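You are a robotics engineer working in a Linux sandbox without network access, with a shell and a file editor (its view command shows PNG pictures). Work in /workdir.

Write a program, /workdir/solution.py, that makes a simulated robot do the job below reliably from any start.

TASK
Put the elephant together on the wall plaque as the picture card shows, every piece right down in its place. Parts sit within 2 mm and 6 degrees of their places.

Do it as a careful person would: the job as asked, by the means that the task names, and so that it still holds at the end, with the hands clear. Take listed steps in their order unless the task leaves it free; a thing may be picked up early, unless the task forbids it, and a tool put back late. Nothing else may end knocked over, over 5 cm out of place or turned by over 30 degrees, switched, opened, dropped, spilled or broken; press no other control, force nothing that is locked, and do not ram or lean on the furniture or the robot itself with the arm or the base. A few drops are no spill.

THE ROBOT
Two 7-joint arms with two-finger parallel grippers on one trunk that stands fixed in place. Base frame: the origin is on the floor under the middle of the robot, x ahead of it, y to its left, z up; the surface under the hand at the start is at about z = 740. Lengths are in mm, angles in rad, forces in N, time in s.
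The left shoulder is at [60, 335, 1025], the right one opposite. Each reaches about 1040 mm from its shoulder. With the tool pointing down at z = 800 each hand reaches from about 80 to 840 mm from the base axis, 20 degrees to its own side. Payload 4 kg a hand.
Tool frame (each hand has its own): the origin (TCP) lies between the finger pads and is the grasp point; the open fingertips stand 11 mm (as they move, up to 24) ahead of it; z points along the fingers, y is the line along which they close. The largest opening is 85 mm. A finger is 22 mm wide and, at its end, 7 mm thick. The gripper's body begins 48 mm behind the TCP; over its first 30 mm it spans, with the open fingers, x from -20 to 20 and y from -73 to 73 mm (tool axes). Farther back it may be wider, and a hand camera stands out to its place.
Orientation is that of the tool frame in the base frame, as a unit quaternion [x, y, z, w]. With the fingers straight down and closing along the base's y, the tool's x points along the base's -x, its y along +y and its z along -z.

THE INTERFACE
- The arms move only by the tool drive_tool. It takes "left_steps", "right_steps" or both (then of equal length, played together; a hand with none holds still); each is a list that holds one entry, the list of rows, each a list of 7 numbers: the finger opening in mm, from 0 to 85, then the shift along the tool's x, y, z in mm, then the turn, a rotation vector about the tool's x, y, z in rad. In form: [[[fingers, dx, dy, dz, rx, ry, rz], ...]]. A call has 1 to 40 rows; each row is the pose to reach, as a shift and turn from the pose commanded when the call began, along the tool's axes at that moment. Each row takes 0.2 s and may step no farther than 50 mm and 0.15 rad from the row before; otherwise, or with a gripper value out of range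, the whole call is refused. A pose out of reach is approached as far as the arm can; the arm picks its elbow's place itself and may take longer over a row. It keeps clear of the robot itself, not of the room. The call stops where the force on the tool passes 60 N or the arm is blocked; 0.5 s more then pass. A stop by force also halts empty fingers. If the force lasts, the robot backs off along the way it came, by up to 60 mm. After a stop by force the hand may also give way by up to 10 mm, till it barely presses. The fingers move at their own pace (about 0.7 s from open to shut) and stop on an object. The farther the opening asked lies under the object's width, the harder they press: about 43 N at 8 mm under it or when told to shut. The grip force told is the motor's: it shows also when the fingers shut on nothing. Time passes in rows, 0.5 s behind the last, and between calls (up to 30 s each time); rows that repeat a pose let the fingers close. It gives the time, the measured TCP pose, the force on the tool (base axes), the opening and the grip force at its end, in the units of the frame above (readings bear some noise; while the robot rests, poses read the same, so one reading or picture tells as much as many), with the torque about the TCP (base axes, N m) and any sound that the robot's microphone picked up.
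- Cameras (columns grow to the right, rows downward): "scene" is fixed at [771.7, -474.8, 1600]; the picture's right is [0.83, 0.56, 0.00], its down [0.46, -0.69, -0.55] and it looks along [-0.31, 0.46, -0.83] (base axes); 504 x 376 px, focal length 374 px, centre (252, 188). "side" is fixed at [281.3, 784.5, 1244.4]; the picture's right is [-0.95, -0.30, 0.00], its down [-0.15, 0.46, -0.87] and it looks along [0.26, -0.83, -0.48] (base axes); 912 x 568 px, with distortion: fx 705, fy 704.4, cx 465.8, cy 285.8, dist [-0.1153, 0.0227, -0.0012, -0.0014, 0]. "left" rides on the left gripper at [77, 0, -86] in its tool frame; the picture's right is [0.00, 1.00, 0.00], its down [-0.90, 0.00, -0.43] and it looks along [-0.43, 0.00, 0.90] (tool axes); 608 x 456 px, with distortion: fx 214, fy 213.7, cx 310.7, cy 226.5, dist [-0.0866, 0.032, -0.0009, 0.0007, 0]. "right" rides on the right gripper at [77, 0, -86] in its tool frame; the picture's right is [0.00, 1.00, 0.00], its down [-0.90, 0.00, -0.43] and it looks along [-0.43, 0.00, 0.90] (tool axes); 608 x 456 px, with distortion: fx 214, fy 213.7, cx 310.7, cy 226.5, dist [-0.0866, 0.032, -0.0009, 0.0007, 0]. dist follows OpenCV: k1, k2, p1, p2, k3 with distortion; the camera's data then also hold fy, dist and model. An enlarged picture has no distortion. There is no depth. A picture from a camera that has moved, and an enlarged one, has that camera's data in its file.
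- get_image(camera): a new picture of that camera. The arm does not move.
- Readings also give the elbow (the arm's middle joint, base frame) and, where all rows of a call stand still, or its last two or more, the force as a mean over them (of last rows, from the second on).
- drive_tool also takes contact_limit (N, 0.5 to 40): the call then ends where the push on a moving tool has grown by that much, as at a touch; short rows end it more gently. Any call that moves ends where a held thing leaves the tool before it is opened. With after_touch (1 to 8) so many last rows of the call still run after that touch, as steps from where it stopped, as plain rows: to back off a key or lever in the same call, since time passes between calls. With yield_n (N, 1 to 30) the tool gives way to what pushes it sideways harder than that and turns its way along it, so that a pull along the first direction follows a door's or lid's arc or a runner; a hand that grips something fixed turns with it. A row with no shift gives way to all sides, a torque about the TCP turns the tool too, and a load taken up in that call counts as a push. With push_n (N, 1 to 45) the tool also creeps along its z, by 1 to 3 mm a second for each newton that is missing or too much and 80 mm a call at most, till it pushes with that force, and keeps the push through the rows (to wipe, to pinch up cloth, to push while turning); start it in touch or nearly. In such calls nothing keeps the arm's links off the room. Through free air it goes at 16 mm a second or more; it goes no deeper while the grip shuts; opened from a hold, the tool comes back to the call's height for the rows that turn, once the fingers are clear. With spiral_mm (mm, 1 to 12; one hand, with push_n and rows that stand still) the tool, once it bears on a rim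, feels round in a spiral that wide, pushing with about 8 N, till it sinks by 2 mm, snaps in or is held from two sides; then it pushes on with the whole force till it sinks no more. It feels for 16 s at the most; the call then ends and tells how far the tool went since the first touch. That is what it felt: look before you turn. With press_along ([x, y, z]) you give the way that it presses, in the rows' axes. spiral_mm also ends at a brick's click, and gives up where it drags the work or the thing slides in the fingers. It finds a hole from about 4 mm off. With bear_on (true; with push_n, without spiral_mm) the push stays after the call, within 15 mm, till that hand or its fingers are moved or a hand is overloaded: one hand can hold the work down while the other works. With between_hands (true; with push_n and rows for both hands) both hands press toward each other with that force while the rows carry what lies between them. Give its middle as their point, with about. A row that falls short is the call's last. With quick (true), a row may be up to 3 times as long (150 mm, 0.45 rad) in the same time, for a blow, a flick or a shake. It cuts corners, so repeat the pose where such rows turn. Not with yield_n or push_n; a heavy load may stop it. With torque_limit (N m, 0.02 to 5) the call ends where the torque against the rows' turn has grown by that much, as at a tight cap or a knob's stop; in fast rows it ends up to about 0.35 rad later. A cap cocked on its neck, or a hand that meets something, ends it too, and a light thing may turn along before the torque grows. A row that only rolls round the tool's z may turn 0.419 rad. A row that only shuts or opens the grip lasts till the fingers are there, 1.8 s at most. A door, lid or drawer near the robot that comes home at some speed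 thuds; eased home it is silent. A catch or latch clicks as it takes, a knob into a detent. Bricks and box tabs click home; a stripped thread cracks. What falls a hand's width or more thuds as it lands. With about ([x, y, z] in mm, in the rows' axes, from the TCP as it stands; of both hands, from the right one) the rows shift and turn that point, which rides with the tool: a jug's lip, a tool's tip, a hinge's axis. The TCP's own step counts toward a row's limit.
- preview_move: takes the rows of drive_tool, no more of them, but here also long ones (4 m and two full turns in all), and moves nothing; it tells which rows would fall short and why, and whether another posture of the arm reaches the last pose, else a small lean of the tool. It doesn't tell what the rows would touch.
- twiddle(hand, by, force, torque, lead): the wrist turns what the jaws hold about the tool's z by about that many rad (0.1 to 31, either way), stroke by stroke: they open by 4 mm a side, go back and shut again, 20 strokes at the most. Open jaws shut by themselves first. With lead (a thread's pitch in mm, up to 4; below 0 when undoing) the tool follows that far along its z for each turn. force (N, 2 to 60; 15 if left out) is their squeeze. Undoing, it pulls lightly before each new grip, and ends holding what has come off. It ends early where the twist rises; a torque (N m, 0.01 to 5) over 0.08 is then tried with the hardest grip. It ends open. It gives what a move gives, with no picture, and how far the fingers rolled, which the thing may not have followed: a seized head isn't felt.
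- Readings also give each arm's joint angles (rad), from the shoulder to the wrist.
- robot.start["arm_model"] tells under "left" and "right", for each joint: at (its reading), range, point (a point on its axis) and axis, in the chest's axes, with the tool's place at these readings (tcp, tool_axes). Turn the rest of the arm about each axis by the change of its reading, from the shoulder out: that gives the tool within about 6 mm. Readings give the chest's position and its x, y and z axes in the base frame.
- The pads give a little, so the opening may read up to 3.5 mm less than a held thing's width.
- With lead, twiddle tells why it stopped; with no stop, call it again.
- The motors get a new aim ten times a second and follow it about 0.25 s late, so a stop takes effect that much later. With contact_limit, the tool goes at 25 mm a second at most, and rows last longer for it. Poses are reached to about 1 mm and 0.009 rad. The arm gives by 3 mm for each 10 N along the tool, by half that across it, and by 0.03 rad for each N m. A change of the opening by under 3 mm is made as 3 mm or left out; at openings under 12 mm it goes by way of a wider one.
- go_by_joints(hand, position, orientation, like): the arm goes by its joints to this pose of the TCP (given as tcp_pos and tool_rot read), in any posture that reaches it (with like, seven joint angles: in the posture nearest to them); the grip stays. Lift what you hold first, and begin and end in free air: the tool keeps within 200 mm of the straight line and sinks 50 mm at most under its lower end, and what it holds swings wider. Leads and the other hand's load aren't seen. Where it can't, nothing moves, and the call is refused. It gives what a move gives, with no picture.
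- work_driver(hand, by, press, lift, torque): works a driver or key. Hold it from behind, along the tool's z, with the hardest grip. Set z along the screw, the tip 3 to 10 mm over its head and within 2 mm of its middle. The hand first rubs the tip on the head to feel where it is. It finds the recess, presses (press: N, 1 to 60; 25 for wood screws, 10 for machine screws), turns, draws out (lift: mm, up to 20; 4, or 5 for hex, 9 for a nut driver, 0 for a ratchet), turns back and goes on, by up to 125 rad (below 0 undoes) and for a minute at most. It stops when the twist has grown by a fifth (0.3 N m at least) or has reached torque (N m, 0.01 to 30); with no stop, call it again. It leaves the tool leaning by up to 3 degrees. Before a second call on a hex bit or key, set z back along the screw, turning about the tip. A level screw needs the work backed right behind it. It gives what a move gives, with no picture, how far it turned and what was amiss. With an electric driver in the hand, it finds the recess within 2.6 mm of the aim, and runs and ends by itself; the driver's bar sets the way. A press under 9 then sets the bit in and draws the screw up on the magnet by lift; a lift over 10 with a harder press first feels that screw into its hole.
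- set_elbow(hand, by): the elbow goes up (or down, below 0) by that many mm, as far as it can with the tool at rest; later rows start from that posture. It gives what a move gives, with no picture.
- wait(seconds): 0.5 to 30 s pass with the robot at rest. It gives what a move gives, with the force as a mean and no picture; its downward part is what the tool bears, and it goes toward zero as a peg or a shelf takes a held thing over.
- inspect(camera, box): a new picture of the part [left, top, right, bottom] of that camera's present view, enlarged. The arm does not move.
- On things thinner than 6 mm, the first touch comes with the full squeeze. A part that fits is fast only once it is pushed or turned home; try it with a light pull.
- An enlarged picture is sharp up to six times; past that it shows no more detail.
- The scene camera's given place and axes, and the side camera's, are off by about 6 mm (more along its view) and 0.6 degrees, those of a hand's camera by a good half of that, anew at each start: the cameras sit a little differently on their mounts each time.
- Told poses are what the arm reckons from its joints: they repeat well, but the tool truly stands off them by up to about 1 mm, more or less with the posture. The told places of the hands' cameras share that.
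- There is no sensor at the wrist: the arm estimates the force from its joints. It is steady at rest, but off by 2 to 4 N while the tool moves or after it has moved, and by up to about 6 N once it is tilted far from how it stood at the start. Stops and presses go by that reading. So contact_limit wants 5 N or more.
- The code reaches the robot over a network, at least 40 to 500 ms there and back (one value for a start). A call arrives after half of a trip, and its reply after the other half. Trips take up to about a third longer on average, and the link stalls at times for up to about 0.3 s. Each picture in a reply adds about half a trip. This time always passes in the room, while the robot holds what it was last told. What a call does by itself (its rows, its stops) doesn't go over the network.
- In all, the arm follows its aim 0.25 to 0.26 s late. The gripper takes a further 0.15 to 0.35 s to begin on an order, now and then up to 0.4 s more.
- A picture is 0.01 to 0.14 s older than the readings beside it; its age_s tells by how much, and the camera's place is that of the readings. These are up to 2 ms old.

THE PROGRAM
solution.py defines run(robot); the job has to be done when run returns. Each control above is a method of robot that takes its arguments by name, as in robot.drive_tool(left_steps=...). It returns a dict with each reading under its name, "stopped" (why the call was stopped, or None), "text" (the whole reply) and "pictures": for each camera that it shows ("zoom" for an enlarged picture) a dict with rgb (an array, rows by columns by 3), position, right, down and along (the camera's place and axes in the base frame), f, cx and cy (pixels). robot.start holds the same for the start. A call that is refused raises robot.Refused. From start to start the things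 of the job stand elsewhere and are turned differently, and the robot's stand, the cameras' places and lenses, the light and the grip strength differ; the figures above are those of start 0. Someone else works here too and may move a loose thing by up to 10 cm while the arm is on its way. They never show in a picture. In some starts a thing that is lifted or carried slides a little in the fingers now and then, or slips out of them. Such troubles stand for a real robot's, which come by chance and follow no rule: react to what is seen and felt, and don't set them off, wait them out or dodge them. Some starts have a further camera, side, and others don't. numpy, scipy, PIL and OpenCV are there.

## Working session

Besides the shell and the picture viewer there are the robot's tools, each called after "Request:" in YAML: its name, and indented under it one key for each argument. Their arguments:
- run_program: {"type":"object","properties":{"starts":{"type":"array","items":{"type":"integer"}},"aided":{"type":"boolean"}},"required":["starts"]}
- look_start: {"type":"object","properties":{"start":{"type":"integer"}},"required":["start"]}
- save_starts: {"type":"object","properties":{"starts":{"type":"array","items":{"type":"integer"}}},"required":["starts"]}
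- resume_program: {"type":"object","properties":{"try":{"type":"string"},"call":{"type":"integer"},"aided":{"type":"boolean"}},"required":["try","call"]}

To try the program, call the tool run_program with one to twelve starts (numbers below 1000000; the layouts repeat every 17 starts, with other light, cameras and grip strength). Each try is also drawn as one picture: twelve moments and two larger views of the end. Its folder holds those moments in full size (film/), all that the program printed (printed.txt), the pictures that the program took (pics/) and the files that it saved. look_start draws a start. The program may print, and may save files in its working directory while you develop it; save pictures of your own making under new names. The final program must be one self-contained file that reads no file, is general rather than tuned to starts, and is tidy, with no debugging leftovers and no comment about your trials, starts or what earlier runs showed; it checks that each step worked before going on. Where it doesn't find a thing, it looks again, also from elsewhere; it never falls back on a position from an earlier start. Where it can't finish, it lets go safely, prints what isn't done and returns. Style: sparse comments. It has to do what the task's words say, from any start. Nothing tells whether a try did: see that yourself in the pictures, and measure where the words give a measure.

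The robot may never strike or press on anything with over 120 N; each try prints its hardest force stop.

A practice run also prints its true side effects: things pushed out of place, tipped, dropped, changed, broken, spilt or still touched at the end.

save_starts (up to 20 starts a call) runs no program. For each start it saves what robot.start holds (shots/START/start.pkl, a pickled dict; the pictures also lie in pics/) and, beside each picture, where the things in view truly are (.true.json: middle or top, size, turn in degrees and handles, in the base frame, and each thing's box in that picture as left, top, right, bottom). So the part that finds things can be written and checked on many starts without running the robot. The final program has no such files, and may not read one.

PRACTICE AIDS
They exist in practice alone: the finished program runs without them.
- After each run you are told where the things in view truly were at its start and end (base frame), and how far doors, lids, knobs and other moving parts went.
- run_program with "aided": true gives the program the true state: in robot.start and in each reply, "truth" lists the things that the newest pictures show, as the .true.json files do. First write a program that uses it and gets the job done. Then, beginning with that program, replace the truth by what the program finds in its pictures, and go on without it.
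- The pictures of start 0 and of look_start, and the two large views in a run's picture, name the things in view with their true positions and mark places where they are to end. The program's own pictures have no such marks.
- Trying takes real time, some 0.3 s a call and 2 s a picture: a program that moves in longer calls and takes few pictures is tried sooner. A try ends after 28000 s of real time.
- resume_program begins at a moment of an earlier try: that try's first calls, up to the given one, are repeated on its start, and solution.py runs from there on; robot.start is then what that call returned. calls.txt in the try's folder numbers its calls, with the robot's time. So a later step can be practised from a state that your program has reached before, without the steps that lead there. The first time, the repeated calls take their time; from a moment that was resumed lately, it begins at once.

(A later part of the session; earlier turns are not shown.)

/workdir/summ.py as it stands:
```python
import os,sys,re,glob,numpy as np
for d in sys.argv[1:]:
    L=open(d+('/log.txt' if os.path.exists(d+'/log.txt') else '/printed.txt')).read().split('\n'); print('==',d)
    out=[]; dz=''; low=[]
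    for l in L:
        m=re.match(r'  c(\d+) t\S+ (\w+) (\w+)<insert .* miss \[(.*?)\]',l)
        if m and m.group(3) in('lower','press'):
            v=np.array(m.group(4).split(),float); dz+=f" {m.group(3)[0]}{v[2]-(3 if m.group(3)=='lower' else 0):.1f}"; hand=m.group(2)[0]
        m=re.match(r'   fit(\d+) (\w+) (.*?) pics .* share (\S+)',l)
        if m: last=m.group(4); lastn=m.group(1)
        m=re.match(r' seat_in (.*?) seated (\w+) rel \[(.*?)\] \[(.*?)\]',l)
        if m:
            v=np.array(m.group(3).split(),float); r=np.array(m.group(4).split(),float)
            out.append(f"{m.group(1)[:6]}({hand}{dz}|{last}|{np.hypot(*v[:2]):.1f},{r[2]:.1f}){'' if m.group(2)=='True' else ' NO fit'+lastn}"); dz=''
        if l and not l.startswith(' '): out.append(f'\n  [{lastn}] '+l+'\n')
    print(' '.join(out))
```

```bash
cd /workdir && python3 summ.py runs/011_* | cut -c1-900 | head -70
```

```text
== runs/011_start1
tail(l l4.7 p-4.4|0.80|0.6,0.5) trunk(r l0.4|0.94|0.5,0.1) head(r l0.2|0.98|0.3,-0.1) body(l l0.3|0.99|0.4,0.2) front (l l0.3|0.98|0.2,0.0) hind l(r l0.2|0.94|0.4,0.2) ear(l l0.1|0.87|0.6,-0.1) saddle(r l-0.3|1.00|0.9,0.3) 
  [240] mirror boss: the fingers did not close on it; looking again
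 mirror(r l-0.1|0.61|0.9,107.6) tail(r|0.99|0.5,0.3) trunk(r|0.91|0.6,-0.1) front (r|0.97|0.2,-0.1) hind l(r|0.92|0.4,0.1) ear(r|0.66|0.6,0.0) mirror(r|0.72|0.9,107.6) NO fit328 mirror(r|0.73|1.0,0.4) 
  [334] The elephant is together.
 
  [334] calls 285 pics 106 cpu 21.495327072

== runs/011_start13
tail(l l0.2|0.83|0.5,-0.0) trunk(r l0.6|0.92|0.4,0.4) head(r l0.3|0.86|0.2,-0.1) body(l l0.2|0.99|0.4,0.1) front (l l0.4|0.92|0.2,0.4) hind l(r l0.3|0.95|0.2,-0.2) ear(l l0.1|0.85|0.4,0.1) saddle(r l0.5|1.00|0.7,0.4) mirror(r l-0.1|0.57|0.3,0.2) tail(r|0.93|0.7,-0.4) trunk(r|0.92|0.5,0.4) front (r|0.97|0.2,0.2) hind l(r|0.93|0.2,-0.2) ear(r|0.71|0.5,0.4) mirror(r|0.64|0.2,0.6) 
  [306] The elephant is together.
 
  [306] calls 301 pics 108 cpu 20.640542595

== runs/011_start15

  [97] tail: it slipped out of the fingers; looking again
 
  [251] tail: the fingers did not close on it; looking again
 
  [401] tail: the fingers did not close on it; looking again
 
  [520] tail: it is not where it was; looking again
 
  [647] tail: the fingers did not close on it; looking again
 
  [763] tail: it is not where it was; looking again
 
  [895] tail: there is no way to take it; looking again
 
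  [1013] tail: it is not where it was; looking again
 
  [1141] tail: there is no way to take it; looking again
 
  [1258] tail: it is not where it was; looking again
 
  [1263] trunk: it is not where it was; looking again
 
  [1390] trunk: it is not where it was; looking again
 
  [1518] trunk: it is not where it was; looking again
 
  [1663] trunk: it is not where it was; looking again
 
  [1795] trunk: it is not where it was; looking again
 trunk(r l0.6|0.99|0.3,0.0) head(l l0.5|0.94|0.4,-0.0) 
  [1962] tail: there is no way to take it; looking again
 
  [2079] tail: there is no way to take it; looking again
 
  [2198] tail: there is no way to take it; looking again
 
  [2312] tail: there is no way to take it; looking again
 
  [2427] tail: there is no way to take it; looking again
 
  [2550] tail: it slipped out of the fingers; looking again
 
  [2650] tail: there is no way to take it; looking again
 
  [2746] tail: there is no way to take it; looking again
 
  [2864] tail: there is no way to take it; looking again
 
  [2987] tail: there is no way to take it; looking again
 front (l l0.2|0.98|0.1,0.1) hind l(r l0.2|0.92|0.5,-0.3) ear(l l0.4|0.95|0.8,0.1) trunk(l|0.94|0.5,-0.3) front (l|0.99|0.2,-0.0) hind l(l|0.88|0.7,0.0) ear(l|0.73|0.9,-0.4) 
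  [3039] tail: there is no way to take it; looking again
 
  [3117] tail: it is not where it was; looking again
 
```

View /workdir/runs/011_start15/film.png

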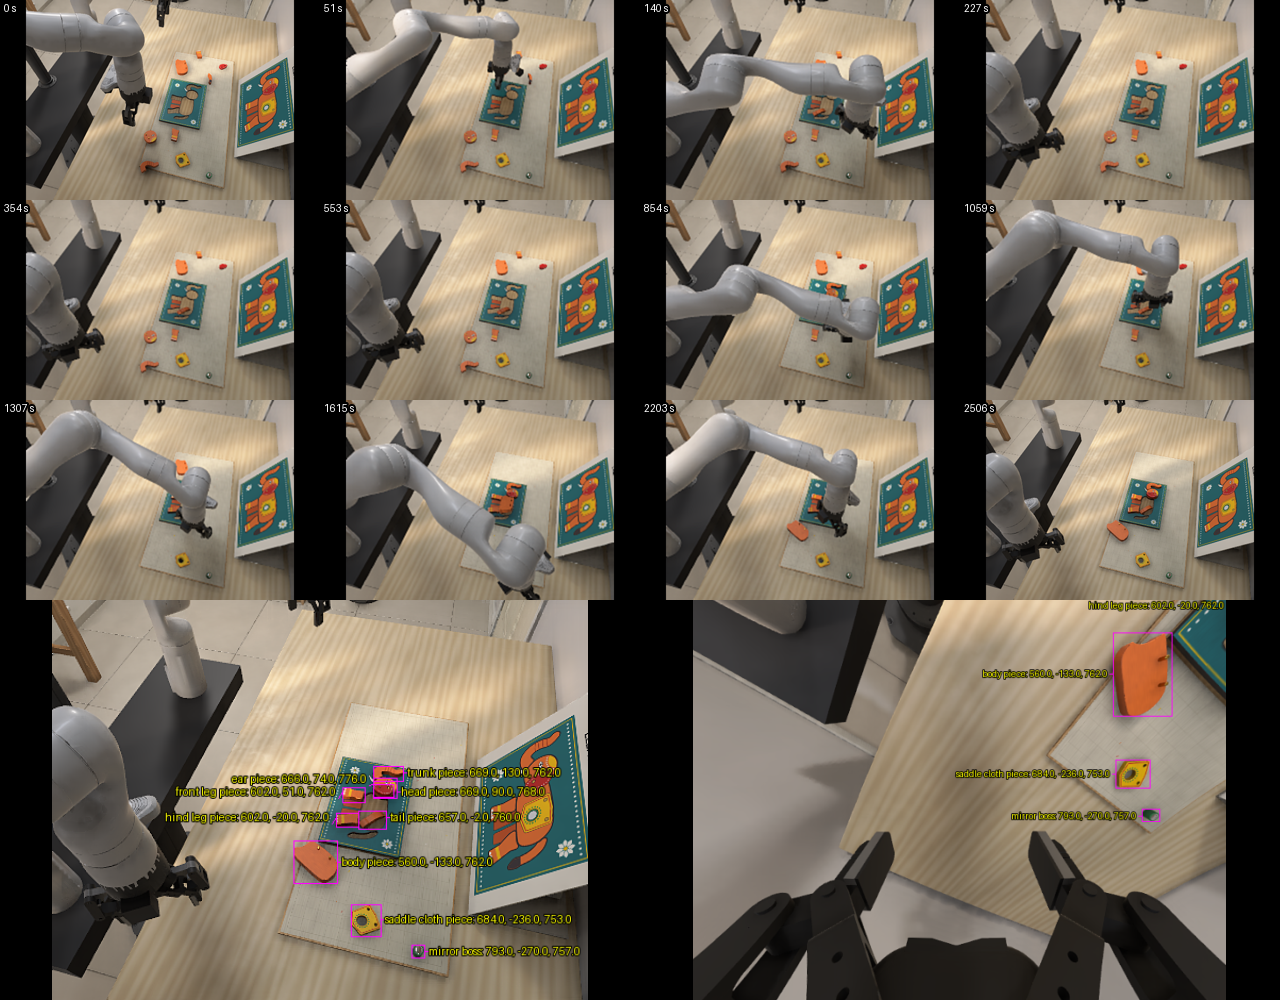

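```bash
cd /workdir && grep -v "^   fit" runs/011_start15/log.txt | cut -c1-260 | sed -n 60,190p
```

```text
 spot_pieces trunk: [ 556.9 -292.   744.1] yaw -80.0 tilt 0.0; saddle cloth: [ 684.8 -235.7  740.6] yaw -55.3 tilt 0.0; mirror boss: - cpu 0.6
   cand mirror boss True []
 spot_pieces mirror boss: - cpu 0.0
   cand mirror boss True []
 spot_pieces mirror boss: - cpu 0.0
   cand mirror boss True [(0.5, [793.0, -270.0], 0)]
 spot_pieces mirror boss: - cpu 0.2
  c39 t85.0 right move<travel n12  at [ 764.3 -162.6  930.2] miss [-0.1 -0.1 -0.3] [-0.  -0.2  0. ] w2.2 j7 0.9 o85/84.6 F[0.0, -0.3, -1.0]
   pic13 right f 362 eye [ 794. -113. 1024.] call 40
   cand mirror boss True [(0.62, [792.0, -270.0], 0), (0.5, [791.0, -264.0], 20), (0.5, [792.0, -264.0], 20), (0.5, [795.0, -265.0], 20), (0.5, [790.0, -265.0], 20), (0.49, [796.0, -265.0], 20), (0.49, [793.0, -264.0], 20), (0.49, [789.0, -265.0], 20), (0.48, 
 spot_pieces mirror boss: [ 792.7 -271.9  747.2] yaw -3.0 tilt 0.0 cpu 0.6
 spot_pieces  cpu 0.0
 plan tail left cost 1.8 gcost 0 w 13.6 open 36 pitch 0 target [643. -51. 787.] cpu 0.0
  c41 t89.5 right move<travel n15  at [ 400.  -380.5  999. ] miss [-0.1 -0.4 -0.8] [-0.1  0.3  0.2] w0.9 j7 2.2 o85/84.6 F[0.7, -0.6, -2.2]
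  c42 t93.2 left move<travel n15  at [727.7 287.9 843.3] miss [-0.2 -0.5  0. ] [ 0.1  0.2 -0.1] w1.8 j7 1.3 o85/85.0 F[0.7, 0.1, 1.5]
   pic14 left f 621 eye [739. 213. 925.] call 43
 plan tail left cost 1.8 gcost 0 w 13.6 open 36 pitch 0 target [643. -51. 787.] cpu 0.0
   preview every row is in reach
  c45 t95.4 left move<travel n6  at [742.7 210.7 816.7] miss [ 0.  -0.1  0.2] [ 0.  -0.2 -0.1] w1.9 j7 1.2 o36/35.9 F[0.3, 2.0, -0.8]
   pic15 left f 794 eye [754. 135. 898.] call 46
  c47 t97.2 left move<take n4  at [743.4 210.9 802.9] miss [0.1 0.  0.1] [-0.1  0.   0.2] w1.9 j7 1.2 o36/35.9 F[0.4, 0.0, 0.7]
  c48 t99.2 left lower<take n7 [7.0] at [742.8 210.7 780.8] miss [ 0.  -0.1 -0. ] [-0.1 -0.1  0.2] w1.9 j7 1.2 o36/35.9 F[-1.6, 3.2, 3.1]
  c49 t101.4 left set_fingers<take n5  at [742.8 210.7 781.1] miss [ 0.  -0.1  0.3] [-0.   0.   0.1] w1.9 j7 1.2 o5/13.7 F[-1.6, 3.2, 3.4]
  c50 t103.2 left move<rise n6  at [742.9 211.  826.8] miss [0.1 0.3 0.4] [ 0. -0.  0.] w1.9 j7 1.2 o5/13.7 F[1.4, 1.6, 0.5]
   pic16 left f 647 eye [757. 136. 908.] call 51
  c52 t107.3 left move<travel n18  at [644.  -50.1 825.2] miss [ 0.8  0.6 -0.6] [-0.2 -0.3  0. ] w0.9 j7 2.2 o5/4.3 F[-0.9, -1.1, 1.4] stopped in row 17 (left hand): the held thing left the tool; the comma
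tail: it slipped out of the fingers; looking again
  c53 t109.0 left set_fingers<free_hand n3  at [643.7 -50.3 825.2] miss [-0.3 -0.2  0. ] [-0.   0.1  0. ] w0.9 j7 2.2 o12/12.5 F[-0.5, -0.6, 1.3]
  c54 t110.4 left move<rise n4  at [643.9 -49.8 843.6] miss [ 0.2  0.5 -0.1] [-0.  0.  0.] w0.9 j7 2.2 o12/12.5 F[-0.5, 1.4, 1.3]
  c55 t113.5 left move<travel n12  at [667.4  91.4 950.7] miss [-0.2  0.   0.2] [-0.   0.  -0.1] w1.4 j7 1.7 o85/84.6 F[-0.1, 1.1, 1.1]
   pic17 left f 347 eye [ 637.   41. 1046.] call 56
   cand tail False [(0.67, [617.0, -39.0], 0), (0.64, [636.0, -140.0], 0), (0.64, [575.0, 227.0], 0)]
   cand trunk False [(0.61, [633.0, -14.0], 0), (0.44, [631.0, -120.0], 0)]
   cand head False []
   cand body False []
   cand front leg False [(0.49, [639.0, -142.0], 0), (0.47, [592.0, 226.0], 0), (0.42, [632.0, -2.0], 0)]
   cand hind leg False [(0.59, [638.0, -139.0], 0), (0.45, [579.0, 224.0], 0), (0.43, [630.0, -7.0], 0)]
   cand ear False []
   cand saddle cloth False []
   cand mirror boss True []
 spot_pieces tail: -; trunk: -; head: -; body: -; front leg: -; hind leg: -; ear: -; saddle cloth: -; mirror boss: - cpu 1.8
  c57 t117.4 left move<travel n6  at [657.6   8.7 900.4] miss [ 0.4  0.2 -0.1] [ 0.  -0.2 -0.1] w1.7 j7 1.4 o85/84.6 F[-0.3, 1.4, 1.5]
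   pic18 left f 403 eye [642. -48. 996.] call 58
   cand tail False [(0.64, [644.0, -16.0], 0), (0.61, [626.0, -121.0], 0)]
   cand trunk False [(0.59, [629.0, -18.0], 0), (0.47, [635.0, -131.0], 0)]
   cand head False [(0.41, [629.0, -137.0], 0), (0.41, [625.0, -11.0], 0)]
   cand body False []
   cand front leg False [(0.6, [637.0, -143.0], 0), (0.43, [630.0, -7.0], 0)]
   cand hind leg False [(0.76, [634.0, -139.0], 0), (0.45, [627.0, -10.0], 0)]
   cand ear False []
   cand saddle cloth False []
   cand mirror boss True []
 spot_pieces tail: -; trunk: -; head: -; body: -; front leg: -; hind leg: [ 633.5 -139.3  748.1] yaw -16.8 tilt 0.0; ear: -; saddle cloth: -; mirror boss: - cpu 2.0
  c59 t123.2 left move<travel n15  at [673.5 335.1 970.1] miss [-0.2  0.  -0.4] [-0.  -0.1  0.2] w1.8 j7 1.4 o85/84.6 F[2.1, -0.2, -0.6]
   pic19 left f 330 eye [ 688.  278. 1065.] call 60
   cand tail False [(0.59, [791.0, 306.0], 0), (0.58, [583.0, 212.0], 0), (0.56, [656.0, 378.0], 0)]
   cand trunk False [(0.76, [582.0, 227.0], 0), (0.5, [801.0, 318.0], 0), (0.45, [661.0, 378.0], 0)]
   cand head False [(0.63, [576.0, 281.0], 0), (0.42, [802.0, 309.0], 0)]
   cand body False [(0.94, [586.0, 254.0], 0)]
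   cand front leg False [(0.8, [661.0, 373.0], 0), (0.45, [785.0, 322.0], 0), (0.4, [552.0, 287.0], 0)]
   cand ear False [(0.85, [797.0, 317.0], 0)]
   cand saddle cloth False []
   cand mirror boss True []
 spot_pieces tail: -; trunk: -; head: -; body: [585.8 254.  748.2] yaw -70.6 tilt 9.5; front leg: [660.5 372.6 747.6] yaw -159.2 tilt 0.0; ear: [797.9 317.9 747.4] yaw 126.1 tilt 0.0; saddle cloth: -; mirror boss: - cpu 2.2
  c61 t128.7 left move<travel n12  at [400.1 379.9 999.9] miss [0.  0.  0.1] [-0.1 -0.1  0.1] w0.9 j7 2.2 o85/84.6 F[1.7, 1.7, -0.5]
  c62 t132.3 right move<travel n15  at [ 709.1 -257.2  970.2] miss [ 0.4 -0.8 -0.3] [-0.1  0.1  0.3] w1.3 j7 1.7 o85/84.6 F[-0.3, -1.7, -0.2]
   pic20 right f 328 eye [ 695. -201. 1064.] call 63
   cand tail False [(0.65, [517.0, -171.0], 0), (0.62, [544.0, -308.0], 0), (0.59, [631.0, -30.0], 0)]
   cand trunk False [(0.92, [559.0, -292.0], 0), (0.67, [531.0, -164.0], 0)]
   cand head False [(0.9, [536.0, -172.0], 0), (0.54, [559.0, -298.0], 0)]
   cand saddle cloth False [(0.74, [685.0, -234.0], 0)]
   cand mirror boss True [(0.46, [793.0, -270.0], 0)]
 spot_pieces tail: -; trunk: [ 557.1 -291.8  744.8] yaw -80.2 tilt 0.0; head: [ 535.4 -171.4  747.8] yaw -139.3 tilt 0.0; saddle cloth: [ 684.5 -235.9  740. ] yaw -55.2 tilt 0.0; mirror boss: - cpu 1.5
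   cand tail True [(0.92, [635.0, -33.0], 90), (0.88, [625.0, -19.0], 90), (0.87, [625.0, -20.0], 90), (0.86, [637.0, -32.0], 90), (0.86, [623.0, -22.0], 90), (0.85, [620.0, -23.0], 90), (0.84, [626.0, -20.0], 66), (0.84, [638.0, -30.0], 90), (0.84, [628.0, -1
   cand mirror boss True []
 spot_pieces tail: [636.1 -33.6 765.4] yaw -136.4 tilt 90.0; mirror boss: - cpu 2.4
   cand mirror boss True []
 spot_pieces mirror boss: - cpu 0.0
   cand mirror boss True []
 spot_pieces mirror boss: - cpu 0.0
   cand mirror boss True [(0.46, [793.0, -270.0], 0)]
 spot_pieces mirror boss: - cpu 0.2
  c64 t139.7 right move<travel n12  at [ 764.3 -162.8  930.1] miss [ 0.4 -0.5 -0.4] [0.2 0.  0.1] w2.2 j7 0.9 o85/84.6 F[0.2, -0.5, 0.3]
   pic21 right f 361 eye [ 794. -114. 1024.] call 65
   cand mirror boss True [(0.62, [793.0, -270.0], 0), (0.49, [794.0, -267.0], 20), (0.49, [791.0, -262.0], 20), (0.49, [794.0, -261.0], 20), (0.49, [790.0, -263.0], 20), (0.49, [795.0, -266.0], 20), (0.49, [793.0, -261.0], 20), (0.48, [802.0, -267.0], 90), (0.
 spot_pieces mirror boss: [ 792.5 -271.4  747.6] yaw 4.5 tilt 0.0 cpu 0.8
 spot_pieces  cpu 0.0
 plan tail none cpu 0.0
  c66 t143.7 right move<travel n12  at [557.7 -24.7 854.3] miss [0.3 0.  0.2] [ 0.2  0.  -0.1] w2.1 j7 0.9 o85/84.6 F[-0.2, -0.8, -0.7]
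   pic22 right f 916 eye [558.  50. 935.] call 67
 plan tail right cost 8.8 gcost 7 w 64.6 open 85 pitch 90 target [ 721. -156.  774.] cpu 0.0
   preview every row is in reach
  c69 t146.6 right move<travel n9  at [629.6 -25.  805.9] miss [ 0.2 -0.   0.4] [-0.1  0.1  0.2] w1.3 j7 1.6 o85/84.6 F[-1.5, -1.3, -0.2]
   pic23 right f 935 eye [583.  34. 887.] call 70
  c71 t148.3 right move<take n4  at [629.9 -24.6 803.1] miss [0.  0.2 0. ] [-0.1  0.  -0. ] w1.3 j7 1.6 o85/84.6 F[-0.3, -1.7, -0.7]
  c72 t150.4 right lower<take n7 [7.0] at [629.5 -24.5 780.7] miss [-0.1  0.6 -0.4] [ 0.1  0.  -0. ] w1.3 j7 1.6 o85/84.6 F[-0.4, -1.3, 0.7]
  c73 t152.3 right set_fingers<take n5  at [631.3 -24.3 789.3] miss [1.7 0.6 8.3] [-1.  -0.2 -0. ] w1.3 j7 1.6 o56/52.6 F[-0.7, -1.5, 2.5] stopped in row 3 (right hand): the held thing left the tool; the comma
tail: the fingers did not close on it; looking again
  c74 t154.5 right set_fingers<free_hand n3  at [631.7 -24.2 789.7] miss [0.4 0.1 0.4] [ 0.2  0.2 -0. ] w1.3 j7 1.6 o61/60.8 F[0.7, -1.3, -0.2]
  c75 t156.1 right move<rise n5  at [631.2 -24.1 809.9] miss [-0.5  0.1 -2.5] [ 0.  0. -0.] w1.3 j7 1.6 o61/60.8 F[0.9, 0.0, 1.2]
  c76 t157.6 right move<rise n4  at [631.8 -24.1 812.4] miss [ 0.1  0.1 -0. ] [ 0.  0. -0.] w1.3 j7 1.6 o61/60.8 F[-0.2, -0.8, 0.8]
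  c77 t160.0 right move<travel n9  at [653.7 -17.6 950.8] miss [0.4 0.6 0.3] [0.4 0.  0.1] w1.8 j7 1.3 o85/85.0 F[-0.3, -1.2, -0.8]
   pic24 right f 344 eye [ 645.   39. 1045.] call 78
   cand tail False [(0.62, [620.0, -35.0], 0), (0.52, [639.0, -132.0], 0)]
   cand trunk False [(0.58, [639.0, -15.0], 0)]
   cand head False [(0.4, [634.0, -11.0], 0)]
   cand body False []
   cand front leg False [(0.49, [621.0, -128.0], 0)]
   cand hind leg False [(0.5, [639.0, -127.0], 0), (0.44, [634.0, -4.0], 0)]
   cand ear False []
   cand saddle cloth False []
   cand mirror boss True []
 spot_pieces tail: -; trunk: -; head: -; body: -; front leg: -; hind leg: -; ear: -; saddle cloth: -; mirror boss: - cpu 1.5
  c79 t163.6 right move<travel n6  at [642.2 -82.1 901.5] miss [ 0.1 -0.1  1. ] [-0.1 -0.  -0.2] w1.7 j7 1.4 o85/85.0 F[1.9, -1.2, -0.9]
   pic25 right f 403 eye [633. -25. 995.] call 80
   cand tail False [(0.59, [635.0, -136.0], 0), (0.58, [619.0, -36.0], 0), (0.55, [530.0, -156.0], 0)]
   cand trunk False [(0.57, [627.0, -8.0], 0), (0.45, [629.0, -137.0], 0), (0.44, [531.0, -162.0], 0)]
   cand head False []
   cand body False []
   cand front leg False [(0.48, [632.0, -140.0], 0), (0.44, [537.0, -158.0], 0)]
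   cand hind leg False [(0.6, [633.0, -137.0], 0), (0.44, [538.0, -160.0], 0), (0.42, [632.0, -7.0], 0)]
   cand ear False []
   cand saddle cloth False []
   cand mirror boss True []
 spot_pieces tail: -; trunk: -; head: -; body: -; front leg: -; hind leg: -; ear: -; saddle cloth: -; mirror boss: - cpu 1.8
  c81 t169.3 right move<travel n15  at [ 400.4 -379.6 1000.5] miss [0.3 0.5 0.7] [ 0.3 -0.2  0.1] w0.9 j7 2.2 o85/85.0 F[-0.1, -1.3, -0.3]
  c82 t172.4 left move<travel n12  at [708.1 334.9 970.4] miss [-0.1  0.2 -0.1] [-0.   0.   0.1] w1.2 j7 1.9 o85/84.6 F[0.3, -0.2, 2.2]
   pic26 left f 331 eye [ 688.  280. 1066.] call 83
   cand tail False [(0.6, [805.0, 325.0], 0), (0.58, [586.0, 210.0], 0), (0.53, [655.0, 378.0], 0), (0.5, [654.0, 380.0], 0)]
   cand trunk False [(0.76, [583.0, 227.0], 0), (0.53, [804.0, 319.0], 0), (0.41, [662.0, 363.0], 0)]
   cand head False [(0.62, [575.0, 281.0], 0), (0.42, [788.0, 324.0], 0)]
```

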